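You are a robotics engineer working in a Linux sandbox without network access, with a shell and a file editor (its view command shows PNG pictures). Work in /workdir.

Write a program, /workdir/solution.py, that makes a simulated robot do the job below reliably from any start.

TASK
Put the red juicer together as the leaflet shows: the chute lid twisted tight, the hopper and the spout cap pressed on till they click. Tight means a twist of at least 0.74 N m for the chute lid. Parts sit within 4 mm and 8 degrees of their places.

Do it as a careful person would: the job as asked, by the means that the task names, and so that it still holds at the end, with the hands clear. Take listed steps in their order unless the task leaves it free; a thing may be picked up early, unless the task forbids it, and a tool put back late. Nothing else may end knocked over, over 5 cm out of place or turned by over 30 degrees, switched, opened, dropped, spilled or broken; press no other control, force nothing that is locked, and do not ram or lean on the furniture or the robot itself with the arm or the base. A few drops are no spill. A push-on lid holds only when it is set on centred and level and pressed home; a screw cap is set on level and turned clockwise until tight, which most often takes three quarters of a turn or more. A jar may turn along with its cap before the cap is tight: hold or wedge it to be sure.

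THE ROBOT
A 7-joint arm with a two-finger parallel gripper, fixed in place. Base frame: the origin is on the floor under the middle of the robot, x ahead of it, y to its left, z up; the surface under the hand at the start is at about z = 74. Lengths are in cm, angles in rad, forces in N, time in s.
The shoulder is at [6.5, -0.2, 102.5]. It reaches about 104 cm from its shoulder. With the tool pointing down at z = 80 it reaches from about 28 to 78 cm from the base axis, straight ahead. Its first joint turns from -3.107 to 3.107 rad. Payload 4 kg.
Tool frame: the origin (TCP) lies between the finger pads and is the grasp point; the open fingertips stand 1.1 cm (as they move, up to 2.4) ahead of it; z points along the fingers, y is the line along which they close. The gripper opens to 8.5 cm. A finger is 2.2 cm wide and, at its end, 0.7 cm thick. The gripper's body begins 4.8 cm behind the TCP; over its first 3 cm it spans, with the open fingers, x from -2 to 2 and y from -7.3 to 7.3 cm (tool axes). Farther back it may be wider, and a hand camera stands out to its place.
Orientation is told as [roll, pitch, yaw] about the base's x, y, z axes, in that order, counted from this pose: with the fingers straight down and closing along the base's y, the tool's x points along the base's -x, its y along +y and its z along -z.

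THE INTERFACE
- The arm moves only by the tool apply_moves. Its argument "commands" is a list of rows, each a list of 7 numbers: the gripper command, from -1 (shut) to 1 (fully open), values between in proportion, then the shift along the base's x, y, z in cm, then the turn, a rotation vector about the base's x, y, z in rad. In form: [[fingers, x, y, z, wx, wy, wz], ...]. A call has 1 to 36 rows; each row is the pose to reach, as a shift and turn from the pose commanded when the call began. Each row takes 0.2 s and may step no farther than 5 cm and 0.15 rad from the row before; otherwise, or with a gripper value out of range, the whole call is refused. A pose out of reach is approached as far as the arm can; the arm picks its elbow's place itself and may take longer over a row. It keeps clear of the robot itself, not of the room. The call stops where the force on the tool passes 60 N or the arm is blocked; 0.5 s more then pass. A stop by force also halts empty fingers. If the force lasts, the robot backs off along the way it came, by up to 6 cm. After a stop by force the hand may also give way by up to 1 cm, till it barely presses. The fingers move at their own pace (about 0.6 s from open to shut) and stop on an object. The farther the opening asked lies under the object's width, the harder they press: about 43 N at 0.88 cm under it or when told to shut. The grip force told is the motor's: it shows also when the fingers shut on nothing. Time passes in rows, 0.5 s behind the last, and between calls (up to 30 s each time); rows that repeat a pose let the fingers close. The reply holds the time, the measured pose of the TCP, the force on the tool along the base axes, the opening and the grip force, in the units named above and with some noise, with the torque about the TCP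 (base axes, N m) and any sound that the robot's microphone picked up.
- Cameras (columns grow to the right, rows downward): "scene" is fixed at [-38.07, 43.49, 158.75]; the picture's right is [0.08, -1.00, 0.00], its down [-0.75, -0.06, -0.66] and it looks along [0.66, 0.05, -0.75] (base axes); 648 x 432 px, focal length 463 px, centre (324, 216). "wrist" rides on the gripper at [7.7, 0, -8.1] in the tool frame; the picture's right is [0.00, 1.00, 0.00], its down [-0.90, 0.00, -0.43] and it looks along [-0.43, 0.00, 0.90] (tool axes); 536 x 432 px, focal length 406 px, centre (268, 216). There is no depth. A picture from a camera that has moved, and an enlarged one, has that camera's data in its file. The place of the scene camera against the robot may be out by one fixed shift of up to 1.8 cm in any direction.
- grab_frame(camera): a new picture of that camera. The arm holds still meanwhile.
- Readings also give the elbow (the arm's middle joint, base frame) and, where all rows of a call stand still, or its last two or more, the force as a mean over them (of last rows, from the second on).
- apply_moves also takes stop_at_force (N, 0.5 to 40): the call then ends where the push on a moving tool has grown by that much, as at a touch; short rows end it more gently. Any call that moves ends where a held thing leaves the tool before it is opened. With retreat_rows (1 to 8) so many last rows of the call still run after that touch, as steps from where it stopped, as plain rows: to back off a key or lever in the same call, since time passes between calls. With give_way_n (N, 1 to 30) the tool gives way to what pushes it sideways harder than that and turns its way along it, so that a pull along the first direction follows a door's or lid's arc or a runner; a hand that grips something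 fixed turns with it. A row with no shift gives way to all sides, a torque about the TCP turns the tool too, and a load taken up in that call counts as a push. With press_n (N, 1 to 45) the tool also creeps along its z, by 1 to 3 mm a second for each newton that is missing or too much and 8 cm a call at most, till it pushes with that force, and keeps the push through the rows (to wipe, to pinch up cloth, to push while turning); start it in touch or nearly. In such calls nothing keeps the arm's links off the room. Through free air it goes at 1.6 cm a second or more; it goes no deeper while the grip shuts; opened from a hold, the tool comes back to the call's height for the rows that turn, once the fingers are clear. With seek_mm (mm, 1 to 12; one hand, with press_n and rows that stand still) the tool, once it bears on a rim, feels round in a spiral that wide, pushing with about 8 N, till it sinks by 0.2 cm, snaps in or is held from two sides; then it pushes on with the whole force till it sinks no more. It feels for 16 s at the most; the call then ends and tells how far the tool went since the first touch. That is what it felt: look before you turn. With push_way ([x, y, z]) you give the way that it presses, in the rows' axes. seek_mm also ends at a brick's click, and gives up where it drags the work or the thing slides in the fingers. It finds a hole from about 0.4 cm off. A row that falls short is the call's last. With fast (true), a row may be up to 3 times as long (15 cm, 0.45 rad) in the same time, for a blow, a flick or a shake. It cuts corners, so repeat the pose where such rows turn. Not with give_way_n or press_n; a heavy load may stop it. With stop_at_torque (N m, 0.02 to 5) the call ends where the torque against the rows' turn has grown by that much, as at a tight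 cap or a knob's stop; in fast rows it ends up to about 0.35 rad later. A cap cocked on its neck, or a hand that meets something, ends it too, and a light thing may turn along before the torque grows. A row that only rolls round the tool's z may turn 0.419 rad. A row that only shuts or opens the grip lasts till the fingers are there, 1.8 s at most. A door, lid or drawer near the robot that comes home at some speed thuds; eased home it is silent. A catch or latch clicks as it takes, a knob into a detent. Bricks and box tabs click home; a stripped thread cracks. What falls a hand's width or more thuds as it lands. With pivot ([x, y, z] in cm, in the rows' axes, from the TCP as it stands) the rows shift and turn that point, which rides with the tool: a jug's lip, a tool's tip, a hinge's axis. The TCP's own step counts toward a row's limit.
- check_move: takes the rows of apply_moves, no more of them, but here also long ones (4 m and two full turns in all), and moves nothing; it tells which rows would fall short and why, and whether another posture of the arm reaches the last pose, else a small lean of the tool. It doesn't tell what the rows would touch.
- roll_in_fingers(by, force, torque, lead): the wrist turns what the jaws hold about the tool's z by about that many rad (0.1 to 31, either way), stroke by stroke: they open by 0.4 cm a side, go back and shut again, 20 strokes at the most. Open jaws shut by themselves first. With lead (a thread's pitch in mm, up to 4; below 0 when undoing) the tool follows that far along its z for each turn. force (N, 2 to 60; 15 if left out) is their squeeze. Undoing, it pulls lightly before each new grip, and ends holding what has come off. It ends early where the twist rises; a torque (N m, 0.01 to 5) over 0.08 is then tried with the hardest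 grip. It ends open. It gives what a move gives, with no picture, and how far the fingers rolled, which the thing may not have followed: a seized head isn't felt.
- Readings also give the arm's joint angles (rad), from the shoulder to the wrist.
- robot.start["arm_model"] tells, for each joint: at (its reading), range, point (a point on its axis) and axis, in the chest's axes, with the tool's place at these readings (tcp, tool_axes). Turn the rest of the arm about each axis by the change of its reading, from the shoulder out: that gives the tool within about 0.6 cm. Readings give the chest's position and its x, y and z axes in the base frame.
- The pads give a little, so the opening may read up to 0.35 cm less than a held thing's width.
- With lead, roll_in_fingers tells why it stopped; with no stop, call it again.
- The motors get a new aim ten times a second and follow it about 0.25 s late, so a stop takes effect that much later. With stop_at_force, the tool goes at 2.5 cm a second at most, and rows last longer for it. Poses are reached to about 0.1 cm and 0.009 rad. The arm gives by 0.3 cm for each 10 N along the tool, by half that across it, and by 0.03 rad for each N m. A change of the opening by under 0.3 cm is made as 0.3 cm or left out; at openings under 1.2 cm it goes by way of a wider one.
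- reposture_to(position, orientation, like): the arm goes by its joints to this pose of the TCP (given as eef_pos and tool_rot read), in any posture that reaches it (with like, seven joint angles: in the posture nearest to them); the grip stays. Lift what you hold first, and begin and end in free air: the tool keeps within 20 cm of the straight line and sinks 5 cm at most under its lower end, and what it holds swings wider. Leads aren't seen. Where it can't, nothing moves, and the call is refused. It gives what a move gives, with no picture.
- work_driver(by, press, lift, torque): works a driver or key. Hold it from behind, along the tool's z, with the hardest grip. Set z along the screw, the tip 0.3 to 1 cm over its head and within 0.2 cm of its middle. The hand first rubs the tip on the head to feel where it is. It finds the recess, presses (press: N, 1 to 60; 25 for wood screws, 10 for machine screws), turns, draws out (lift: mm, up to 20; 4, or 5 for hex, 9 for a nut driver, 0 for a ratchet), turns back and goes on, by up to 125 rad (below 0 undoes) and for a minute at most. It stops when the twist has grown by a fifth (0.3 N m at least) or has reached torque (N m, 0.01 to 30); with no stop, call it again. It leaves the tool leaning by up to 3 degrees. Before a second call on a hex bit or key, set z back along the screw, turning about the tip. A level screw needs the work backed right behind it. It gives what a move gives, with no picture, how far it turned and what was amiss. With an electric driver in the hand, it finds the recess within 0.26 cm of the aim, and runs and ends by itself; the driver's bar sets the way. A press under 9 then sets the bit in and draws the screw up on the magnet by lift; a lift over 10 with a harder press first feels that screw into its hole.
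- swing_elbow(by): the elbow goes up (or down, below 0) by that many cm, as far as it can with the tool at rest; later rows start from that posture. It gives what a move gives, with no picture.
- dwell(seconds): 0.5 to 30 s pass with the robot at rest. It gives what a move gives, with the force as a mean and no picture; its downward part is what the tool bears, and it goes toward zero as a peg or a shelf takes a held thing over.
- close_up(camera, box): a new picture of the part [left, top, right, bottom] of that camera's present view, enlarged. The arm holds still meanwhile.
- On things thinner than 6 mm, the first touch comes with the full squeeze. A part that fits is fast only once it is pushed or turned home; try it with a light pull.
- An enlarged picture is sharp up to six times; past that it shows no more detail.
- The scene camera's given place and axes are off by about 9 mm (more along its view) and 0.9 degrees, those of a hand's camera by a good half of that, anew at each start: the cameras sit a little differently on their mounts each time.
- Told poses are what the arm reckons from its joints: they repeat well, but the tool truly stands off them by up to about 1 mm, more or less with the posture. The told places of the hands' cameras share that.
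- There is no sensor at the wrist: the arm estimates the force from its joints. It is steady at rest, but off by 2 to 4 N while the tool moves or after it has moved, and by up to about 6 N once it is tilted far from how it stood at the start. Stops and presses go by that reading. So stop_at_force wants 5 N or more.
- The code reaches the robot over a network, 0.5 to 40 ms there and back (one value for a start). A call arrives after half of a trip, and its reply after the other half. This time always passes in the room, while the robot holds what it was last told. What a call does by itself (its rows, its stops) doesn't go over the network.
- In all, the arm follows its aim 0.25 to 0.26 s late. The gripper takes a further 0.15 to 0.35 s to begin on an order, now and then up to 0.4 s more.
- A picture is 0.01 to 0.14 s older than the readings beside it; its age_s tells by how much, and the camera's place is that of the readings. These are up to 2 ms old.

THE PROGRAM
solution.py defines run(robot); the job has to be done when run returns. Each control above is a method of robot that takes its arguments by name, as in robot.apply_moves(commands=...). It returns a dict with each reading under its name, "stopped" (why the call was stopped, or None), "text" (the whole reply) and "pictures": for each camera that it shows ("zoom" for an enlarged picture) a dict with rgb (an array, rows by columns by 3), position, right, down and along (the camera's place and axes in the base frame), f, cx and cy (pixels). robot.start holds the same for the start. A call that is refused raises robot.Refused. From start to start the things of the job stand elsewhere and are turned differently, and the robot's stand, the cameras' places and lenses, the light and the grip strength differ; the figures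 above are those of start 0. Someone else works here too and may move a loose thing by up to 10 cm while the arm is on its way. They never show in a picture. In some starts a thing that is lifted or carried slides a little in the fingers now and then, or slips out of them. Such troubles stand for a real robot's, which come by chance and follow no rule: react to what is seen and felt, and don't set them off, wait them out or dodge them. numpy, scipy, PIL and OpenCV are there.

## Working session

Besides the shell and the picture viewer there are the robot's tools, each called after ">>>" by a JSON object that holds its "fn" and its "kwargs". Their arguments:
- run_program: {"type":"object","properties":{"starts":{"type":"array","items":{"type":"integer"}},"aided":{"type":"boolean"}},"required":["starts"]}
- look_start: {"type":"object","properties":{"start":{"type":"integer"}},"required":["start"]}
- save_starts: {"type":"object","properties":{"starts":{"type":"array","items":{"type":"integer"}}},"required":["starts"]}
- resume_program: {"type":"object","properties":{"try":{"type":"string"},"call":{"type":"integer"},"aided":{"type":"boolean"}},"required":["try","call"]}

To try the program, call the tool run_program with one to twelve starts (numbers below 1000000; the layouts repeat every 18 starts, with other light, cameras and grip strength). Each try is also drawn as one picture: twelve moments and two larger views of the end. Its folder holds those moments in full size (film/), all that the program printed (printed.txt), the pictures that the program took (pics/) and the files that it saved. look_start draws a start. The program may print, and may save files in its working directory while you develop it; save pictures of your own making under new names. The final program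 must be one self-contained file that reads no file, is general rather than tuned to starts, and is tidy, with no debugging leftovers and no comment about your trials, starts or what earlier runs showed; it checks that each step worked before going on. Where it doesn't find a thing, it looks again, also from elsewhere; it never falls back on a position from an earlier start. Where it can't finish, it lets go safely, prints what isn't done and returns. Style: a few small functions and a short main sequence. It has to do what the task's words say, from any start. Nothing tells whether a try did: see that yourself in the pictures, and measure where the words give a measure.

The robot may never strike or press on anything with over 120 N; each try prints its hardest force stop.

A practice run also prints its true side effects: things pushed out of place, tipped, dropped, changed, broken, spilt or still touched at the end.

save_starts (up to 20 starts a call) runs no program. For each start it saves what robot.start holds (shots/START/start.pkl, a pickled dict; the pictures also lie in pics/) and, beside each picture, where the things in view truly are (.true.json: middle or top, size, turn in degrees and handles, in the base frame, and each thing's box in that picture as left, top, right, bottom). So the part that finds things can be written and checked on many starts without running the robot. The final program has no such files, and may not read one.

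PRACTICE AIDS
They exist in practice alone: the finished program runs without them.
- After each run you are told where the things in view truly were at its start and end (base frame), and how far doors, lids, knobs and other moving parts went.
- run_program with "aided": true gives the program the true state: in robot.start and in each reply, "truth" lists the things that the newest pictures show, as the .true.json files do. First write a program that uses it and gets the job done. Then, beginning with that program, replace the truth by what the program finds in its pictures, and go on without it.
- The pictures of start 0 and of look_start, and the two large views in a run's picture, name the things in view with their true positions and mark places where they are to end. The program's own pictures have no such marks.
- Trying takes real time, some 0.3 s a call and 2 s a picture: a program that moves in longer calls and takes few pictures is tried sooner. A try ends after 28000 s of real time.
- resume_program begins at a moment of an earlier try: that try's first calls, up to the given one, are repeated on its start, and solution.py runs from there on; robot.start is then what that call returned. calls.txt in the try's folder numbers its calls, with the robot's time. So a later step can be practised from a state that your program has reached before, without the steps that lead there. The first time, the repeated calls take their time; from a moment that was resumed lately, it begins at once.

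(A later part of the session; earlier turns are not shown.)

```bash
cd /workdir && cat src/d_find.py src/e_eye.py
```

```text
# ---------------------------------------------------------------- finding

def table_point(picture, pixel, height=0.0):
    """The point that a pixel shows, taken to lie this high over the table."""
    ray = picture.camera[:3, :3] @ [*(pixel - picture.centre), picture.focal]
    return picture.camera[:3, 3] + ray * (TABLE + height - picture.camera[2, 3]) / ray[2]


def largest_patch(mask):
    """The columns and rows of a mask's largest patch, thin lines left out."""
    labels, _ = label(binary_opening(mask, np.ones((3, 3))))
    return np.argwhere(labels.T == np.bincount(labels.ravel(), minlength=2)[1:].argmax() + 1)


def largest_red_thing(picture):
    """The place on the table under it, as a list that is empty if there is none."""
    pixels = largest_patch(picture.tint[..., 1] > 0.45)
    return [table_point(picture, pixels.mean(0), 6) - 6 * UP] if len(pixels) > 100 else []


def table_bounds(pictures, base):
    """Tall posts just beyond those edges of the table at which there may be a wall."""
    points = lattice((80, 80, 0, 0, 0, 0), 1.0)[..., :3].reshape(161, 161, 3)
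    wood = np.any([(abs(picture.tints(base, points.reshape(-1, 3))) < [0.7, 0.09, 0.08]).all(-1) for picture in pictures], 0)
    cells = largest_patch(wood.reshape(161, 161).T) - 80
    (left, front), (right, back) = cells.min(0) - 4.5, cells.max(0) + 4.5
    posts = []
    for start, end in ((left, front), (left, back)), ((left, back), (right, back)), ((right, back), (right, front)):
        line = np.linspace((*start, 0), (*end, 0), 25)
        if np.any([picture.shows(base, line) for picture in pictures], 0).mean() > 0.4:
            posts += [(x, y, 3, 200) for x, y, _ in placed(base, line)]
    return np.reshape(posts, (-1, 4))


def likeness(shape, pictures, pose):
    """How well the colour at that pose suits the shape, from 0 to 1."""
    if shape.tint is None:
        return 1.0
    faces = [(r * np.cos(a), r * np.sin(a), z) for ends in zip(shape.section, shape.section[1:])
             for r, z in straight_line(ends, 1.0)[0] for a in TURNS[::4]]
    tints = np.vstack([picture.tints(pose, faces) for picture in pictures])
    tints = tints[np.isfinite(tints[:, 0])]
    return np.exp(-(((np.median(tints, 0) - shape.tint) / [0.9, 0.4, 0.35]) ** 2).sum()) if len(tints) else 0.0


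def candidates(shape, pictures, hiders=(), stance=np.eye(4)):
    """Places on the table where the shape may be, upright or in that stance, as (rating, pose)."""
    found = []
    for picture in pictures:
        middle = frame(table_point(picture, picture.centre), yaw=heading(picture.camera))
        reach = np.r_[picture.centre * np.linalg.norm(picture.eye(middle)) / picture.focal, 0, 0, 0, 0]
        count = int(200 / shape.section[0][0] ** 2)
        peaks = guesses(shape, picture, middle @ stance, reach, middle, round_only=True, count=count)
        for guess in [peak for peak in peaks if likeness(shape, [picture], peak) > 0.45][:2]:
            if all(apart(guess, pose) > 0.25 for _, pose in found):
                views = [view for view in pictures if view.shows(guess, [UP])[0]]
                support, pose = refine(shape, views, guess, (0.3, 0.3, 0, 0, 0, 0.1), frame(guess[:3, 3]), hiders, round_only=True)
                found.append((support * likeness(shape, views or [picture], pose), pose))
    return found


def turned(shape, pictures, pose):
    """Turn a pose about its axis till what sticks out lies on edges and the marks lie on red; then refine it."""
    pictures, fine = [view for view in pictures if view.shows(pose, [UP])[0]], frame(yaw=np.radians(np.arange(-15, 15)))
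    if not pictures:
        return 0.0, pose
    ratings, poses = [], []
    for middle in pose @ frame(yaw=TURNS[::3]):
        outlines = [Outline(picture, shape, middle).off_axis() for picture in pictures]
        edges = sum(outline.strength(middle @ fine, 1) for outline in outlines) / (sum(len(o.points) for o in outlines) + 15)
        marks = np.reshape([placed(turn, shape.marks or np.zeros((0, 3))) for turn in fine], (-1, 3))
        red = np.nan_to_num([picture.tints(middle, marks)[:, 1].reshape(len(fine), -1) for picture in pictures])
        ratings += list(edges + 0.2 * red.sum((0, 2)) / max(len(shape.marks), 1))
        poses += list(middle @ fine)
    pose = poses[np.argmax(ratings)]
    return refine(shape, pictures, pose, (0.3, 0.3, 0, 0, 0, 0.03), pose)


def find_juicer(fitted, pictures, last_seen=()):
    """The pose of the base with these parts on it, or None."""
    shape = juicer_with(fitted)
    fits = [turned(shape, pictures, pose) for _, pose in sorted(candidates(shape, pictures), key=first)[-2:]]
    fits += [refine(shape, pictures, pose, (0.3, 0.3, 0, 0, 0, 0.03), pose) for pose in last_seen]
    support, pose = max(fits, key=first, default=(0, None))
    return pose if support > 0.27 else None


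def find_parts(names, pictures, juicer):
    """Ratings and poses of loose parts round the juicer (shape, pose): the surest first, and no two in one place."""
    finds = [(rating, name, pose) for name in names for rating, pose in candidates(SHAPES[name], pictures, [juicer])]
    found, taken = {}, [(juicer[1], POSTS[BASE][0][1])]
    for rating, name, pose in sorted(finds, key=first, reverse=True):
        radius = POSTS[name][0][1]
        if rating > 0.24 and name not in found and all(apart(pose, other) > radius + size - 1.5 for other, size in taken):
            found[name] = rating, pose if STEPS[name].turns == 36 else turned(SHAPES[name], pictures, pose)[1]
            taken.append((pose, radius))
    return found


def find_toppled(name, pictures, others):
    """The pose of a slim part that lies on its side, resting on its foot's rim and its widest ring."""
    shape = SHAPES[name]
    (foot, low), (widest, high) = shape.section[0], max(shape.section)
    tipped = frame(pitch=np.arctan2(high - low, widest - foot))
    stances = frame(yaw=TURNS) @ raised(tipped, -placed(tipped, (foot, 0, low))[2])
    finds = [find for stance in stances if name in SLIM for find in candidates(shape, pictures, others, stance)]
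    rating, pose = max(finds, key=first, default=(0, None))
    if rating < 0.24:
        raise Trouble(f"the {name} is nowhere to be seen")
    return pose


class Eye:
    """The wrist camera, and what it tells of things whose place is nearly known."""

    def __init__(self, arm):
        self.arm, self.correction = arm, np.eye(4)
        self.mount = np.linalg.inv(arm.hand) @ told_camera(arm.robot.start["pictures"]["wrist"])

    def look(self):
        self.picture = Picture(self.arm.robot.grab_frame(camera="wrist")["pictures"]["wrist"], self.correction)
        self.picture.mask_fingers(self.arm.hand, self.arm.width)
        return self.picture

    def locate(self, name, pose, reach, hiders, in_doubt=False):
        """Where a part stands, within that reach of a pose. In doubt its colour has to agree, too."""
        shape, turn = SHAPES[name], 0.06 * (name == BOWL or is_toppled(pose))
        support, fit = best_fit(shape, self.look(), pose, (reach, reach, 0, 0, 0, turn), (0.3, 0.3, 0.05, 0, 0, turn), hiders)
        if support < 0.3 or in_doubt and support * likeness(shape, [self.picture], fit) < (0.34 if shape.is_grey() else 0.15):
            raise Trouble(f"the {name} is not where it should be")
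        return raised(fit, pose[2, 3] - fit[2, 3])

    def grip(self, name, grip):
        """How a part now sits in the fingers."""
        hand, turn = self.arm.hand, 0.15 * (name == BOWL)
        pose, spread = hand @ np.linalg.inv(grip), (0.2, 0.1, 0.3, 0.01, 0.03, 0.4 * turn)
        support, fit = best_fit(SHAPES[name], self.look(), pose, (0.3, 0.2, 0.5, 0, 0.03, turn), spread, pivot=hand)
        slid = best_fit(SHAPES[name], self.picture, fit, (0.6, 0.15, 2.3, 0, 0.09, 0), spread, pivot=hand)
        if slid[0] > support + 0.05:
            support, fit = slid
        if support < 0.3:
            raise Trouble(f"the {name} does not sit right in the fingers")
        return np.linalg.inv(fit) @ hand if turn or np.linalg.norm((fit - pose)[:3, 3]) > 0.42 else grip

    def has_moved(self, shape, pose, hiders, by=0.45):
        """Whether the last picture has a shape's place well in view, and does not show it there."""
        outline = Outline(self.picture, shape, pose, hiders)
        if len(outline.points) < 30 + 0.12 * outline.whole:
            return False
        support, fit = best_fit(shape, self.picture, pose, (0.2, 0.2, 0, 0, 0, 0), (0.2, 0.2, 0.03, 0, 0, 0.01), hiders)
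        return support < 0.125 or apart(fit, pose) > by
```

```bash
cd /workdir && cat src/f_job.py src/dbg.py src/tip.py
```

```text
# ---------------------------------------------------------------- the job

CLOSE_VIEWS = ((-10, 30), (10, 30), (0, 24, 2, 0), (0, 21, 0, 0.1), (0, 24, -2, 0))  # beside it, distance, turn, pitch
ROUND_THE_BASE = ((31, 0), (31, 22), (0, 20), (-31, 20), (-31, 0), (0, 0))
IN_BETWEEN = ((-18, -8), (-40, 8), (-16, 12), (16, 32), (33, 10), (16, -6))


def outward(point):
    """The yaw at which the hand's camera faces away from the robot, over this point."""
    return np.arctan2(*(point - SHOULDER)[1::-1]) - np.pi


class Job:
    """Knows where everything stands and does the steps of the leaflet."""

    def __init__(self, robot):
        self.arm = Arm(robot)
        self.eye = Eye(self.arm)
        self.at, self.fitted, self.walls = {}, [], np.zeros((0, 4))
        self.grip = None

    def posts(self, but=None):
        """What is in the way of the hand or of that part; for a toppled one, which has to swing up, the table too."""
        posts = [(*placed(pose, (x, 0, 0))[:2], radius, pose[2, 3] + height)
                 for name, pose in self.at.items() if name != but for x, radius, height in POSTS[name]]
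        if but and is_toppled(self.at[but]):
            posts.append((0, 0, 999, TABLE))
        return np.reshape(posts, (-1, 4))

    def juicer(self):
        return juicer_with(self.fitted), self.at[BASE]

    def things(self, *but):
        """The shapes and poses of the juicer so far and of the loose parts, by name."""
        loose = {name: (SHAPES[name], pose) for name, pose in self.at.items() if name not in self.fitted}
        return {name: thing for name, thing in (loose | {BASE: self.juicer()}).items() if name not in but}

    def seat(self, name):
        return self.at[STEPS[name].parent] @ frame(STEPS[name].place)

    def travel(self, goal, name=None):
        """Go to a pose over everything that stands about, empty or with a part in the hand."""
        balls = laden_balls(name, self.grip) if name else hand_balls(self.arm.opening)
        scene = self.arm.hand, goal, balls, self.posts(name), self.walls
        path = route(*scene) or route(*scene, spare=0.0)
        if path is None:
            raise Trouble("there is no free way")
        self.arm.go(path)
        self.arm.raise_elbow()
        self.arm.settle(goal)

    # Looking about.

    def aim_camera(self, target, distance, turn=0.0, pitch=0.445):
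        self.arm.opening = 8.5
        self.travel(viewpoint(self.eye.mount, target, distance, self.posts(), self.walls, outward(target) + turn, pitch))

    def view(self, *where):
        self.aim_camera(*where)
        return self.eye.look()

    def views_round(self, spots):
        pictures = []
        for x, y in spots:
            with suppress(Trouble):
                pictures.append(self.view(placed(self.at[BASE], (x, y, 0)), 46))
        return pictures

    def find_base(self):
        """Look down at the largest red thing in the scene camera's picture; failing that, all along the table."""
        spots = [np.array([55 * np.cos(bearing), 55 * np.sin(bearing), TABLE]) for bearing in (0.8, 0.3, 1.3, -0.2)]
        spots = largest_red_thing(Picture(self.arm.robot.grab_frame(camera="scene")["pictures"]["scene"], np.eye(4))) + spots
        self.arm.unfold(outward(spots[0]) + np.pi)
        for spot in spots:
            base = find_juicer([], [self.view(spot, 46)])
            if base is not None:
                return base
        raise Trouble("the motor base is nowhere to be seen")

    def get_bearings(self):
        """Find the base, learn from views of it how the camera truly sits on the wrist, and find the parts."""
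        for _ in range(3):
            self.at[BASE] = base = self.find_base()
            pictures = [self.view(placed(base, (x, 0, 13)), *how) for x, *how in CLOSE_VIEWS]
            overview = self.views_round(ROUND_THE_BASE)
            support, correction = calibrate(pictures + overview, base)
            if support > 0.25:
                self.eye.correction = correction
                self.walls = table_bounds(overview, base)
                return self.take_stock(pictures + overview)
        raise Trouble("the views of the motor base do not agree")

    def take_stock(self, pictures):
        """Note where the juicer and the loose parts stand; if one is in doubt, more views are added to the pictures."""
        loose = [name for name in STEPS if name not in self.fitted]
        for more in ((), IN_BETWEEN):
            pictures += self.views_round(more)
            base = find_juicer(self.fitted, pictures, [self.at[BASE]])
            if base is not None:
                self.at |= {name: base @ np.linalg.inv(self.at[BASE]) @ self.at[name] for name in [BASE] + self.fitted}
                found = find_parts(loose, pictures, self.juicer())
                self.at |= {name: pose for name, (_, pose) in found.items()}
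                if len(found) == len(loose) and min(map(first, found.values())) > 0.33:
                    return
        if base is None:
            raise Trouble("the motor base is nowhere to be seen")

    def check_neighbours(self, name):
        """See in the last picture that the things round a part are still where they were."""
        for other, thing in self.things(name).items():
            if self.eye.has_moved(*thing, self.things(other).values(), by=1.0):
                if other != BASE:
                    del self.at[other]
                raise Trouble(f"the {other} has moved")

    def hover_over(self, name):
        self.aim_camera(self.seat(name)[:3, 3] + POSTS[name][0][2] * UP, 22, 0, 0.2)

    def verify(self, name, in_doubt=False):
        """See, from where the hand is, that a part sits in its seat; and note just how."""
        seat, under = self.seat(name), juicer_with(list(STEPS)[:list(STEPS).index(name)])
        pose = self.eye.locate(name, seat, 0.5, [(under, self.at[BASE])], in_doubt)
        if apart(pose, seat) > 0.7 or self.eye.has_moved(*self.juicer(), [(SHAPES[name], pose)]):
            raise Trouble(f"the {name} does not sit in its place")
        self.at[name] = pose

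    # Taking and setting down.

    def plan(self, name):
        """Choose the grip, the turn of the part in its seat, and the height from which it goes straight down."""
        seat, posts, grasp = self.seat(name), self.posts(name), STEPS[name].grasp
        around = np.hypot(*(posts[:, :2] - seat[:2, 3]).T) < 0.6
        rise = posts[around, 3].max() + 1.6 + SAG - seat[2, 3]
        options = grip_options(name, self.at[name], seat, rise, posts, posts[~around], self.walls)
        for spare, (grip, turned) in product((1.0, 0.3), options):
            take, put = self.at[name] @ grip, turned @ grip
            if (route(self.arm.hand, backed(take, 9), hand_balls(grasp.width + grasp.play), self.posts(), self.walls, spare)
                    and route(raised(take, 2), raised(put, rise), laden_balls(name, grip), posts, self.walls, spare)):
                return grip, turned, rise
        raise Trouble(f"there is no way to take the {name}")

    def grasp(self, name, grip):
        """Look at the part from behind the grip and again from close by, go in and take hold."""
        arm, grasp, others = self.arm, STEPS[name].grasp, self.things(name).values()
        arm.opening = min(grasp.width + grasp.play, 8.5)
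        self.travel(backed(self.at[name] @ grip, 9))
        self.at[name] = self.eye.locate(name, self.at[name], 1.2, others)
        self.check_neighbours(name)
        near = backed(self.at[name] @ grip, grasp.depth + 0.8)
        arm.go([near], step=2.5)
        arm.settle(near)
        if apart(self.eye.locate(name, self.at[name], 0.3, others), self.at[name]) > 0.4:
            raise Trouble(f"the {name} has moved")
        if arm.follow([self.at[name] @ grip], step=0.5, stop_at_force=8):
            raise Trouble(f"the fingers met something at the {name}")
        arm.fingers(grasp.squeeze)
        if abs(arm.width - grasp.width) > 0.3:
            raise Trouble(f"the fingers missed the {name}")
        self.grip, arm.held = grip, arm.width

    def lower(self, name, goal):
        """Set the part into its seat; where it lands on an edge, feel round for the way in."""
        arm, drop, height = self.arm, STEPS[name].drop, self.arm.hand[2, 3] - goal[2, 3]
        shifts = [(0, 0, 0)] * 2 + [(r * np.cos(a), r * np.sin(a), 0) for r in (0.15, 0.3) for a in TURNS[::6]]
        for shift, force in zip(shifts, [5.5] + [9] * len(shifts)):
            aim = frame(shift) @ goal
            arm.settle(raised(aim, height))
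            if not arm.follow([raised(aim, drop or 0.6)], step=0.4, stop_at_force=force) and not drop:
                arm.follow([raised(aim, -0.8)], step=0.12, stop_at_force=force)
            if arm.hand[2, 3] - goal[2, 3] < drop + STEPS[name].proud + 0.5:
                return
            height = min(height, arm.hand[2, 3] - goal[2, 3] + 1.0)
            arm.go([raised(aim, height)], step=0.5)
        raise Trouble(f"the {name} does not go into its seat")

    def release(self, name):
        arm, grasp = self.arm, STEPS[name].grasp
        arm.held = 0.0
        arm.fingers(grasp.width + min(grasp.play, 1.2))
        clear = raised(arm.hand, grasp.depth + 0.5)
        arm.go([clear, backed(clear, 7)], step=1.5)

    def set_in(self, name):
        """Take one part from the table and put it into its place."""
        grip, seat, rise = self.plan(name)
        self.grasp(name, grip)
        self.arm.go([raised(self.arm.hand, 2)], step=1.0)
        self.grip = self.eye.grip(name, self.grip)
        self.travel(raised(seat @ self.grip, rise), name)
        self.grip = self.eye.grip(name, self.grip)
        if self.eye.has_moved(*self.juicer(), [(SHAPES[name], self.arm.hand @ np.linalg.inv(self.grip))]):
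            raise Trouble("the motor base has moved")
        if name == "spout cap":
            self.press_cap(seat @ self.grip)
        else:
            self.lower(name, seat @ self.grip)
        self.at[name] = seat
        self.release(name)
        if name == BOWL:
            self.hover_over(name)
        self.verify(name)

    # Making fast.

    def press_cap(self, goal):
        """Press the cap home, leaning toward the bowl's middle so that the light bowl does not tip."""
        arm, inward = self.arm, self.at[BOWL][:3, 0]
        arm.go([raised(goal, 1.6)])
        arm.settle(raised(goal, 1.6))
        arm.go([raised(goal, 0.3)], step=0.2)
        rest, start = arm.force, arm.hand[:3, 3]
        for push in np.r_[np.zeros(4), np.arange(1, 19, 0.8)]:
            load, moved = arm.force - rest, arm.hand[:3, 3] - start
            lacking = min(5 + 0.6 * push, 12) + load @ inward
            lean = np.clip(0.05 * lacking, -0.05, 0.15)
            sink = np.clip(0.05 * (push - load[2]), 0, 0.12) * (lacking < 3)
            arm.send([np.r_[lean * inward - sink * UP, 0, 0, 0]] * 2)
            if arm.clicked:
                return
            if moved[2] < -0.8 or moved @ inward > 0.9:
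                break
        raise Trouble("the spout cap did not click")

    def twist_lid(self):
        """Take the chute from straight above and turn it clockwise till the lid is at its stop."""
        arm, name = self.arm, "chute lid"
        for _ in range(3):
            lid = self.at[name]
            self.grasp(name, grip_pose(STEPS[name].grasp, outward(lid[:3, 3]) + 1.2 - heading(lid)))
            arm.held = 0.0
            turn, firm, peak = 0.0, 0.0, 0.0
            while turn < 2.7 and firm < 1.0 and peak < 1.05:
                step = 0.05 if peak > 0.4 else 0.14
                arm.send([[0, 0, -0.15 * step * (peak < 0.6), 0, 0, -step]])
                turn, firm, peak = turn + step, firm + step * (peak > 0.55), max(peak, arm.twist)
            arm.send([[0, 0, 0, 0, 0, share * (0.07 + 0.03 * arm.twist)] for share in (0.5, 1)])
            self.release(name)
            if peak > 0.8:
                return self.verify(name)
        raise Trouble("the chute lid did not get tight")

    def press_hopper(self):
        """Press the hopper home with both fingertips on the ledge round its hole."""
        arm, place = self.arm, self.at["feed hopper"][:3, 3]
        ledge = frame(place) @ grip_pose(Grasp(1.8, 0, 4.7, 0), outward(place))
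        arm.opening = 4.7
        self.travel(raised(ledge, 6))
        arm.follow([raised(ledge, -1)], step=0.3, stop_at_force=6)
        for force in (15, 27, 35):
            if not arm.clicked:
                arm.send([np.zeros(6)] * 8, press_n=force, push_way=[0, 0, -1])
        arm.go([raised(ledge, 10)], step=1.5)
        if not arm.clicked:
            raise Trouble("the feed hopper did not click")
        self.verify("feed hopper")

    # A step, with another try after a mishap.

    def let_go(self, name):
        """Put a part that is still held back where it stood, and take the hand clear."""
        arm = self.arm
        if arm.held and not arm.lost_hold():
            home = self.at[name] @ self.grip
            with suppress(Trouble):
                self.travel(raised(home, 2.5), name)
            if not arm.lost_hold():
                arm.follow([raised(arm.hand, home[2, 3] - 0.5 - arm.hand[2, 3])], step=0.3, stop_at_force=6)
        self.release(name)

    def find_again(self, name):
        """Look round anew; returns whether the part is in its seat."""
        pictures = self.views_round(ROUND_THE_BASE)
        self.at.pop(name, None)
        self.take_stock(pictures)
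        if name == "spout cap":
            self.hover_over(BOWL)
            self.verify(BOWL)
        if name not in self.at:
            self.hover_over(name)
            with suppress(Trouble):
                self.verify(name, in_doubt=True)
                return name != "spout cap" or self.arm.clicked
            self.at[name] = find_toppled(name, pictures, self.things().values())
        return False

    def fit(self, name):
        self.arm.clicked = False
        for attempt in range(5):
            try:
                if not ((attempt or name not in self.at) and self.find_again(name)):
                    self.set_in(name)
                if name == "chute lid":
                    self.twist_lid()
                if name == "feed hopper":
                    self.press_hopper()
                return self.fitted.append(name)
            except Trouble as trouble:
                print(f"Trying again: {trouble}.")
                self.let_go(name)
        raise Trouble(f"the {name} could not be fitted")


def run(robot):
    job = Job(robot)
    try:
        job.get_bearings()
        for name in STEPS:
            job.fit(name)
        print("The juicer is put together.")
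    except Trouble as trouble:
        print(f"Stopped: {trouble}. Not done: {', '.join(name for name in STEPS if name not in job.fitted)}.")


# ================= development only =================
import builtins, pickle, time, traceback
LOG = open('log.txt', 'w', buffering=1)
def dbg(*a): builtins.print(*a, file=LOG)
def say(*a): dbg(*a); builtins.print(*a)
print = say
SHOTS, STATE = [], dict(tag='start', name=None, known={})


class Logged:
    def __init__(self, robot):
        self._r = robot; self.start = robot.start; self.Refused = robot.Refused; self.n = 0
    def __getattr__(self, name):
        f = getattr(self._r, name)
        def call(**kw):
            r = f(**kw); self.n += 1
            k = {a: (len(b) if a == 'commands' else b) for a, b in kw.items()}
            if name == 'grab_frame':
                job = STATE['job']; seen = {t['name']: t for t in r.get('truth') or []}
                for n, t in seen.items():
                    o = STATE['known'].get(n)
                    if o and n != STATE['name'] and n not in job.fitted and np.hypot(*np.subtract(t['centre'], o['centre'])[:2]) > 0.45:
                        say('   MOVED', n, o['centre'], '->', t['centre'], t['yaw'], t['tilt'], 'at', STATE['name'], self.n)
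                    STATE['known'][n] = t
                callers = [fr.name for fr in traceback.extract_stack()[:-1]][-5:]
                SHOTS.append(dict(call=self.n, tag=callers, name=STATE['name'], hand=job.arm.hand, width=job.arm.width, truth=seen, camera=kw['camera'],
                                  at=dict(job.at), grip=job.grip, fitted=list(job.fitted), correction=job.eye.correction))
                pickle.dump(SHOTS, open('log.pkl', 'wb'))
                dbg(' #%d' % self.n, 'picture', len(SHOTS) + 1, *callers[-4:])
            elif 'eef_pos' in r:
                extra = [l for l in r['text'].split('\n') if l.split(':')[0] not in ('t','eef_pos','tool_rot','ft_force','torque','grip_width','grasp_force','joint angles','elbow','chest position','chest axes',"joints allow a turn about the tool's z of")]
                dbg(' #%d'%self.n, name[:5], *k.values(), r['eef_pos'], r['tool_rot'], 'F', r['ft_force'], 'T', r['torque'], 'w', r['grip_width'], r['grasp_force'], 'q', ' '.join('%.1f'%v for v in r['joint angles']), extra or '')
            return r
        return call


def miss(name, pose):
    t = STATE['known'].get(name)
    if not t: return ''
    c = placed(pose, (0, -0.25 * (name == BOWL), t['size'][2] / 2))
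    return 'miss %s yaw %.0f tilt %s' % (np.round(c - t['centre'], 2), (np.degrees(heading(pose)) - t['yaw'] + 180) % 360 - 180 if name in (BASE, BOWL, 'wiper cage') else 0, t['tilt'])


def wrap(owner, name, after):
    f = owner[name] if isinstance(owner, dict) else getattr(owner, name)
    def g(*a, **k):
        r = f(*a, **k); after(r, *a, **k); return r
    owner.__setitem__(name, g) if isinstance(owner, dict) else setattr(owner, name, g)

def _fit(r, shape, *a, **k):
    n = next((n for n, s in SHAPES.items() if s is shape), BASE)
    dbg('   fit', n, '%.2f' % r[0], miss(n, r[1]))
wrap(globals(), 'best_fit', _fit)
wrap(globals(), 'calibrate', lambda r, *a: dbg('   calibrated %.2f' % r[0], r[1][:3, 3].round(2)))
wrap(globals(), 'find_juicer', lambda r, *a: dbg('   juicer', None if r is None else miss(BASE, r)))
wrap(globals(), 'find_parts', lambda r, names, *a: [dbg('   part', n, *(('%.2f' % r[n][0], miss(n, r[n][1])) if n in r else ['MISSING'])) for n in names])
wrap(Job, 'lower', lambda r, s, n, g: (say if np.linalg.norm((s.arm.hand - g)[:2, 3]) > 0.14 else dbg)('   lowered', n, (s.arm.hand - g)[:3, 3].round(2)))
_init, _step, _run = Job.__init__, Job.fit, run
def _i(self, robot): _init(self, robot); STATE['job'] = self
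def _s(self, name): STATE['name'] = name; dbg('=====', name, 't', self.arm.reply['t'], 'cpu %.0f' % time.process_time()); _step(self, name)
Job.__init__, Job.fit = _i, _s
def run(robot):
    _run(Logged(robot))
    dbg('END t', STATE['job'].arm.reply['t'], 'cpu %.0f' % time.process_time())

_step2 = Job.fit
def _tip(self, name):
    if name in SLIM:
        STATE['name'] = name; arm = self.arm
        try:
            grip, seat, rise = self.plan(name)
            self.grasp(name, grip); arm.go([raised(arm.hand, 2.5)], step=1.0)
            rng = np.random.default_rng(int(self.at[name][0, 3] * 1000) % 100000); best = []
            for yaw in rng.permutation(np.arange(-1.5, 1.6, 0.25)):
                for sign in (1, -1):
                    goal = frame(arm.hand[:3, 3]) @ frame(yaw=yaw) @ frame(-arm.hand[:3, 3]) @ arm.hand @ frame(pitch=sign * 0.8)
                    part = goal @ np.linalg.inv(grip)
                    P = self.posts(name); d = unit(part[:3, 2] * [1, 1, 0])
                    room = min((np.hypot(*(P[:, :2] - (part[:3, 3] + s * d)[:2]).T) - P[:, 2]).min() for s in (0, 5, 11))
                    if reachable(goal) and goal[2, 2] < -0.6 and clearance(goal, laden_balls(name, grip), P) > 0.7 and clearance(goal, hand_balls(8), self.walls) > 2:
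                        best.append((min(room, 6), goal))
            if best:
                arm.go([max(best, key=first)[1]], step=1.0)
                arm.follow([raised(arm.hand, -4)], step=0.3, stop_at_force=5.5)
            else:
                arm.follow([raised(arm.hand, -3)], step=0.3, stop_at_force=5.5)
            say('   TIPPED', name, len(best))
        except Trouble as t:
            say('   tip failed', t)
        arm.held = 0.0; arm.fingers(8.5); arm.go([backed(arm.hand, 6), raised(backed(arm.hand, 6), 5)])
    _step2(self, name)
Job.fit = _tip
wrap(globals(), 'find_toppled', lambda r, n, *a: dbg('   toppled', n, miss(n, r)))
```

```bash
cd /workdir && cat lab.py t21.py t22.py rep.py; ls runs/026_start73; grep -n "toppled\|TIPPED\|Trying\|Stopped" runs/026_start7*/log.txt
```

```text
from data import *
import types, sys, time
def build(*parts):
    m=types.ModuleType('m'); sys.modules['m']=m
    exec(compile(''.join(open('src/'+p).read() for p in parts),'built','exec'),m.__dict__); return m
m=build('a_model.py','d_shapes.py','b_plan.py','d_sight.py','d_fit.py','d_find.py')
MOUNT=m.frame((7.7,0,-8.25))@m.frame(pitch=-0.445)@m.frame(yaw=np.pi/2)
def true_pose(e,name):
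    t=e['truth'].get(name)
    if t is None: return None
    p=m.frame([*t['centre'][:2],t['centre'][2]-t['size'][2]/2],yaw=np.radians(t['yaw']))
    if abs(p[2,3]-74)<0.16: p[2,3]=74
    return p@m.frame([0,0.25,0]) if name=='juicing bowl' else p
CAL=pickle.load(open('cal.pkl','rb')) if os.path.exists('cal.pkl') else {}
def picture(e,corr=None):
    d=load(e['file'])
    if corr is None: corr=CAL.get((e['run'],e['camera']),np.eye(4))
    p=m.Picture(d,corr)
    if e['camera']=='wrist': p.mask_fingers(e['hand'],e['width'])
    p.rgb=d['rgb']; return p
def overlay(p,name,pose,im=None,k=1,col=(255,0,255),hiders=()):
    im=cv2.resize(p.rgb,None,fx=k,fy=k,interpolation=cv2.INTER_CUBIC) if im is None else im
    o=m.Outline(p,m.SHAPES.get(name) if isinstance(name,str) else name,pose,hiders)
    for q in p.pixels(pose,o.points)*k-0.5: cv2.circle(im,(int(q[0]*16),int(q[1]*16)),10,col,-1,cv2.LINE_AA,4)
    return im
def crop(im,c,h,size=None):
    M=np.float32([[1,0,h-c[0]],[0,1,h-c[1]]]); o=cv2.warpAffine(im,np.round(M),(2*h,2*h))
    return o if size is None else cv2.resize(o,(size,size),interpolation=cv2.INTER_AREA if size<2*h else cv2.INTER_CUBIC)
CAL.update(pickle.load(open('selfcal.pkl','rb')))
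from lab import *
E=entries('runs/024_start38')
es=[e for e in E if e['name']=='screw auger' and 'views_round' in e['tag']]
P=[picture(e,e['correction']) for e in es]; at=es[0]['at']; fitted=es[0]['fitted']; name='screw auger'
t0=time.time()
others=[(m.juicer_with(fitted),at[m.BASE])]+[(m.SHAPES[n],q) for n,q in at.items() if n not in fitted+[m.BASE,name]]
pose=m.find_toppled(name,P,others); print(m.placed(pose,(0,0,4.4)),time.time()-t0)
posts=np.array([(*m.placed(p,(x,0,0))[:2],r,p[2,3]+h) for n,p in at.items() if n!=name for x,r,h in m.POSTS[n]]+[(0,0,999,74)])
seat=at[m.BASE]@m.frame(m.STEPS[name].place); co=np.hypot(*(posts[:,:2]-seat[:2,3]).T)<0.6; rise=posts[co,3].max()+3.1-seat[2,3]
walls=np.array([(*m.placed(at[m.BASE],[50,y,0])[:2],3,200) for y in range(-15,50,3)])
for yaw in np.arange(12)*np.pi/6:
    c=m.placed(pose,(0,0,4.4)); q=m.frame(c,yaw=yaw)@m.frame(-c)@pose
    ops=m.grip_options(name,q,seat,rise,posts,posts[~co],walls)
    ok=[k for k,(g,st) in enumerate(ops[:8]) if m.route(m.raised(q@g,2),m.raised(st@g,rise),m.laden_balls(name,g),posts,walls,.3)]
    print(np.degrees(m.heading(q)).round(),len(ops),ok[:1],ops and (m.coordinates(q@ops[0][0])[3:].round(2),m.coordinates(ops[0][1]@ops[0][0])[3:].round(2)))
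from lab import *
import re
from multiprocessing import Pool
def work(r):
    E=entries(r); es=[e for e in E if 'views_round' in e['tag'] and 'get_bearings' in e['tag']][:6]
    corr=E[-1]['correction']; base=es[0]['at'][m.BASE]
    W=m.table_bounds([picture(e,corr) for e in es],base); w=m.placed(np.linalg.inv(base),np.c_[W[:,:2],np.zeros(len(W))])
    right=w[:,0].max()-3; out=[]; name='start'
    for line in open(r+'/log.txt'):
        if line.startswith('====='): name=' '.join(line.split()[1:3])
        k=re.search(r' q (\S+) (\S+) (\S+)',line)
        if k:
            q1,q2,q3=map(float,k.groups()); el=m.SHOULDER+42*np.array([np.sin(q2)*np.cos(q1),np.sin(q2)*np.sin(q1),np.cos(q2)])
            out.append((right-m.placed(np.linalg.inv(base),el)[0],name,q1,q2,q3,line.split()[0]))
    return r[5:],'wall %.0f shoulder %.0f'%(right,m.placed(np.linalg.inv(base),m.SHOULDER)[0]),'least gap %.1f'%min(out)[0],*min(out)[1:],'max q3',max(abs(o[4]) for o in out)
with Pool(2) as P:
    for x in P.map(work,sorted(glob.glob('runs/02[45]*'))+['runs/026_start70']): print(*x)
"""Per run: least supports, worst misses, final errors."""
import pickle, sys, re, numpy as np
from rel import rel
for r in sys.argv[1:]:
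    txt=open(r+'/log.txt').read(); L=pickle.load(open(r+'/log.pkl','rb')); b=None; last={}
    for e in L:
        b=e['truth'].get('motor base',b)
        if 'verify' in e['tag']:
            for n,v in rel(e['truth'],b).items(): last[n]=v
    bad=[v for v in last.values() if (lambda q: np.linalg.norm(q[:3])>.3 or q[3]>2 or (len(q)>4 and abs(q[4])>4))([float(x) for x in re.findall(r'-?\d+\.?\d*',v)])]
    F=re.findall(r'fit (\w+ \w+) (-?[\d.]+)',txt); P=re.findall(r'part (\w+ \w+) (\S+)',txt)
    lo=sorted((float(s),n) for n,s in F if n!='motor base')[:2]; lb=min(float(s) for n,s in F if n=='motor base'); lp=min((s if s!='MISSING' else '0',n) for n,s in P)
    print(r[5:],'cal',re.findall(r'calibrated (\S+)',txt),'part',lp,'fit',lo,'base',lb,'| n',len(last),bad,re.findall(r'END t (\d+)',txt))
calls.txt
film
film.png
log.pkl
log.txt
pics
printed.txt
solution.py
runs/026_start70/log.txt:74:   TIPPED juice beaker 0
runs/026_start70/log.txt:123:Stopped: the arm has stopped in row 2: the arm was blocked (upper arm on something outside); the commanded pose is now the measured one. Not done: pulp beaker, froth sieve, shaft seal, juicing bowl, spout cap, wiper cage, cone strainer, screw auger, chute lid, feed hopper, food pusher.
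runs/026_start73/log.txt:70:   TIPPED juice beaker 8
runs/026_start73/log.txt:80:Trying again: the juice beaker is not where it should be.
runs/026_start73/log.txt:153:   toppled juice beaker miss [-0.12 -0.05 -0.02] yaw 0 tilt 88
runs/026_start73/log.txt:154:Trying again: there is no way to take the juice beaker.
runs/026_start73/log.txt:226:   toppled juice beaker miss [-0.11 -0.05 -0.02] yaw 0 tilt 88
runs/026_start73/log.txt:227:Trying again: there is no way to take the juice beaker.
runs/026_start73/log.txt:296:   toppled juice beaker miss [-0.15 -0.06 -0.02] yaw 0 tilt 88
runs/026_start73/log.txt:297:Trying again: there is no way to take the juice beaker.
runs/026_start73/log.txt:370:   toppled juice beaker miss [-0.1  -0.05 -0.02] yaw 0 tilt 88
runs/026_start73/log.txt:371:Trying again: there is no way to take the juice beaker.
runs/026_start73/log.txt:374:Stopped: the juice beaker could not be fitted. Not done: juice beaker, pulp beaker, froth sieve, shaft seal, juicing bowl, spout cap, wiper cage, cone strainer, screw auger, chute lid, feed hopper, food pusher.
runs/026_start76/log.txt:77:   TIPPED juice beaker 7
runs/026_start76/log.txt:84:Trying again: the juice beaker is not where it should be.
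runs/026_start76/log.txt:150:   toppled juice beaker miss [-0.02  0.07 -0.02] yaw 0 tilt 88
runs/026_start76/log.txt:151:Trying again: there is no way to take the juice beaker.
runs/026_start76/log.txt:224:   toppled juice beaker miss [-0.04  0.09 -0.02] yaw 0 tilt 88
runs/026_start76/log.txt:225:Trying again: there is no way to take the juice beaker.
runs/026_start76/log.txt:296:   toppled juice beaker miss [-0.05  0.05 -0.02] yaw 0 tilt 88
runs/026_start76/log.txt:297:Trying again: there is no way to take the juice beaker.
runs/026_start76/log.txt:377:   toppled juice beaker miss [-0.01  0.07 -0.02] yaw 0 tilt 88
runs/026_start76/log.txt:378:Trying again: there is no way to take the juice beaker.
runs/026_start76/log.txt:381:Stopped: the juice beaker could not be fitted. Not done: juice beaker, pulp beaker, froth sieve, shaft seal, juicing bowl, spout cap, wiper cage, cone strainer, screw auger, chute lid, feed hopper, food pusher.
runs/026_start79/log.txt:83:   TIPPED juice beaker 10
runs/026_start79/log.txt:93:Trying again: the juice beaker is not where it should be.
runs/026_start79/log.txt:166:   toppled juice beaker miss [ 0.01  0.02 -0.02] yaw 0 tilt 88
runs/026_start79/log.txt:209:   TIPPED pulp beaker 13
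runs/026_start79/log.txt:217:Trying again: the pulp beaker is not where it should be.
runs/026_start79/log.txt:285:   toppled pulp beaker miss [ 0.01  0.01 -0.02] yaw 0 tilt 88
runs/026_start79/log.txt:286:Trying again: there is no way to take the pulp beaker.
runs/026_start79/log.txt:356:   toppled pulp beaker miss [ 0.02  0.01 -0.02] yaw 0 tilt 88
runs/026_start79/log.txt:357:Trying again: there is no way to take the pulp beaker.
runs/026_start79/log.txt:427:   toppled pulp beaker miss [ 0.05 -0.04 -0.02] yaw 0 tilt 88
runs/026_start79/log.txt:428:Trying again: there is no way to take the pulp beaker.
runs/026_start79/log.txt:495:   toppled pulp beaker miss [ 0.04 -0.02 -0.02] yaw 0 tilt 88
runs/026_start79/log.txt:496:Trying again: there is no way to take the pulp beaker.
runs/026_start79/log.txt:499:Stopped: the pulp beaker could not be fitted. Not done: pulp beaker, froth sieve, shaft seal, juicing bowl, spout cap, wiper cage, cone strainer, screw auger, chute lid, feed hopper, food pusher.
```

```bash
cd /workdir && for r in runs/01[89]* runs/02[0-5]*; do n=$(grep -c "Trying again" $r/printed.txt); if [ "$n" != "0" ]; then echo "== $r"; grep -h "Trying again\|Stopped\|put together" $r/printed.txt | cut -c1-130 | uniq -c; fi; done; ls runs | wc -l
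```

```text
== runs/022_start36
      1 Trying again: the arm was stopped: stopped in row 1: the held thing left the tool; the commanded pose is now the measured one.
      1 Trying again: the arm was stopped: stopped in row 3: the held thing left the tool; the commanded pose is now the measured one.
      1 The juicer is put together.
== runs/023_start37
      1 Trying again: the arm was stopped: stopped in row 15: the held thing left the tool; the commanded pose is now the measured one.
      4 Trying again: the chute lid is not where it should be.
      1 Stopped: the chute lid could not be fitted. Not done: chute lid, feed hopper, food pusher.
== runs/023_start38
      1 Trying again: the shaft seal does not go into its seat.
      4 Trying again: there is no free way.
      1 Trying again: the chute lid is not where it should be.
      1 Stopped: the chute lid could not be fitted. Not done: chute lid, feed hopper, food pusher.
== runs/023_start40
      1 Trying again: the motor base has moved.
      1 Trying again: the arm was stopped: stopped in row 3: the held thing left the tool; the commanded pose is now the measured one.
      1 The juicer is put together.
== runs/023_start43
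      1 Trying again: the shaft seal does not go into its seat.
      1 The juicer is put together.
== runs/023_start46
      1 Trying again: the shaft seal does not go into its seat.
      1 Trying again: the spout cap did not click.
      1 The juicer is put together.
== runs/023_start47
      1 Trying again: the shaft seal does not go into its seat.
      1 The juicer is put together.
== runs/023_start48
      1 Trying again: the shaft seal does not go into its seat.
      1 The juicer is put together.
== runs/023_start49
      1 Trying again: the shaft seal does not go into its seat.
      1 Trying again: the juicing bowl does not go into its seat.
      1 The juicer is put together.
== runs/024_start38
      1 Trying again: the part has slipped out of the fingers.
      1 The juicer is put together.
== runs/024_start50
      1 Trying again: the screw auger is not where it should be.
      1 The juicer is put together.
== runs/024_start52
      1 Trying again: the shaft seal does not sit right in the fingers.
      1 The juicer is put together.
== runs/024_start54
      1 Trying again: the part has slipped out of the fingers.
      1 The juicer is put together.
== runs/024_start55
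      1 Trying again: the shaft seal is not where it should be.
      1 Trying again: the part has slipped out of the fingers.
      4 Trying again: the motor base is nowhere to be seen.
      1 Stopped: the food pusher could not be fitted. Not done: food pusher.
== runs/024_start56
      5 Trying again: the juice beaker is not where it should be.
      1 Stopped: the juice beaker could not be fitted. Not done: juice beaker, pulp beaker, froth sieve, shaft seal, juicing bowl, spout c
== runs/024_start57
      1 Trying again: the pulp beaker is not where it should be.
      1 The juicer is put together.
== runs/024_start58
      1 Trying again: the motor base has moved.
      1 The juicer is put together.
== runs/025_start38
      1 Trying again: the motor base has moved.
      1 Trying again: the spout cap did not click.
      1 Trying again: the chute lid does not sit right in the fingers.
      1 The juicer is put together.
== runs/025_start55
      1 Trying again: the juicing bowl does not go into its seat.
      1 The juicer is put together.
== runs/025_start56
      1 Trying again: the fingers missed the shaft seal.
      1 The juicer is put together.
== runs/025_start59
      1 Trying again: the motor base has moved.
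      1 The juicer is put together.
== runs/025_start60
      1 Trying again: the feed hopper is not where it should be.
      1 The juicer is put together.
== runs/025_start61
      1 Trying again: the chute lid does not go into its seat.
      1 The juicer is put together.
== runs/025_start62
      1 Trying again: the part has slipped out of the fingers.
      1 The juicer is put together.
== runs/025_start63
      1 Trying again: the part has slipped out of the fingers.
      1 The juicer is put together.
== runs/025_start65
      1 Trying again: the motor base has moved.
      1 The juicer is put together.
85
```

```bash
cd /workdir && cat t_plan.py; cat data.py | head -50; grep -n "^ #1[01][0-9]" runs/026_start70/log.txt | cut -c1-220 | tail -22
```

```text
import sys,time
from tools import truth, pickle
exec(open('src/a_model.py').read()); exec(open('src/b_plan.py').read())
def world(j):
    at={}
    for jj in (j,j+18):
      for n,t in truth(jj).items():
        if n in POSTS:
            p=frame([*t['centre'][:2],74],yaw=np.radians(t['yaw']))
            at[n]=p@frame([0,0.25,0]) if n=='juicing bowl' else p
    return at
def posts(at,but=()):
    return np.array([(*placed(p,[x,0,0])[:2],r,p[2,3]+h) for n,p in at.items() if n not in but for x,r,h in POSTS[n]])
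if __name__=='__main__':
  for j in map(int,sys.argv[1:]):
    at=world(j); B=at[BASE]
    xm=max(placed(np.linalg.inv(B),p[:3,3])[0]+POSTS[n][0][1] for n,p in at.items())
    walls=np.array([(*placed(B,[max(47,xm+3)+3,y,0])[:2],3,200) for y in range(-15,50,3)])
    hand=frame(B[:3,3]+[0,0,35],yaw=-2.3)@FINGERS_DOWN; out=[]; t0=time.time()
    for n,s in STEPS.items():
        if n not in at: out.append(n+' MISSING'); at[n]=at[s.parent]@frame(s.place); continue
        seat=at[s.parent]@frame(s.place); P=posts(at,[n]); co=np.hypot(*(P[:,:2]-seat[:2,3]).T)<0.6
        rise=P[co,3].max()+1.6+SAG-seat[2,3]
        ops=grip_options(n,at[n],seat,rise,P,P[~co],walls)
        for k,(g,st) in enumerate(ops):
            r1=route(hand,backed(at[n]@g,9),hand_balls(s.grasp.width+s.grasp.play),posts(at),walls)
            r2=r1 and route(raised(at[n]@g,2),raised(st@g,rise),laden_balls(n,g),P,walls)
            if r2: break
        else: out.append(f'{n} FAIL {len(ops)}'); at[n]=seat; continue
        c=coordinates(at[n]@g); b=hand_balls(s.grasp.width+s.grasp.play)
        out.append('%s k%d p%d c%.1f/%.1f w%.1f'%(n.split()[0][:4]+n.split()[1][:2],k,np.degrees(c[4]),min(9,clearance(at[n]@g,b,P)),min(9,clearance(raised(st@g,s.drop),b,P[~co])),min(9,clearance(np.array(r1+r2),b,walls).min())))
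        at[n]=st; hand=raised(backed(st@g,7),2+s.drop)
    print(j,'%.0fs'%(time.time()-t0),' | '.join(out))
from tools import *
import os
RUNS=sorted(glob.glob('runs/02[01]_start*'))+sorted(glob.glob('runs/019_start*'))
def entries(run):
    L=pickle.load(open(run+'/log.pkl','rb'))
    fs=sorted(glob.glob(run+'/pics/*.png'))[2:]
    for e,f in zip(L,fs):
        assert e['camera'] in f,(f,e['camera'])
        e['file']=f; e['run']=run
    return [e for e in L if 'file' in e]
def pick(run,tag,name=None,camera='wrist'):
    return [e for e in entries(run) if e['tag']==tag and (name is None or e['name']==name) and e['camera']==camera]
```

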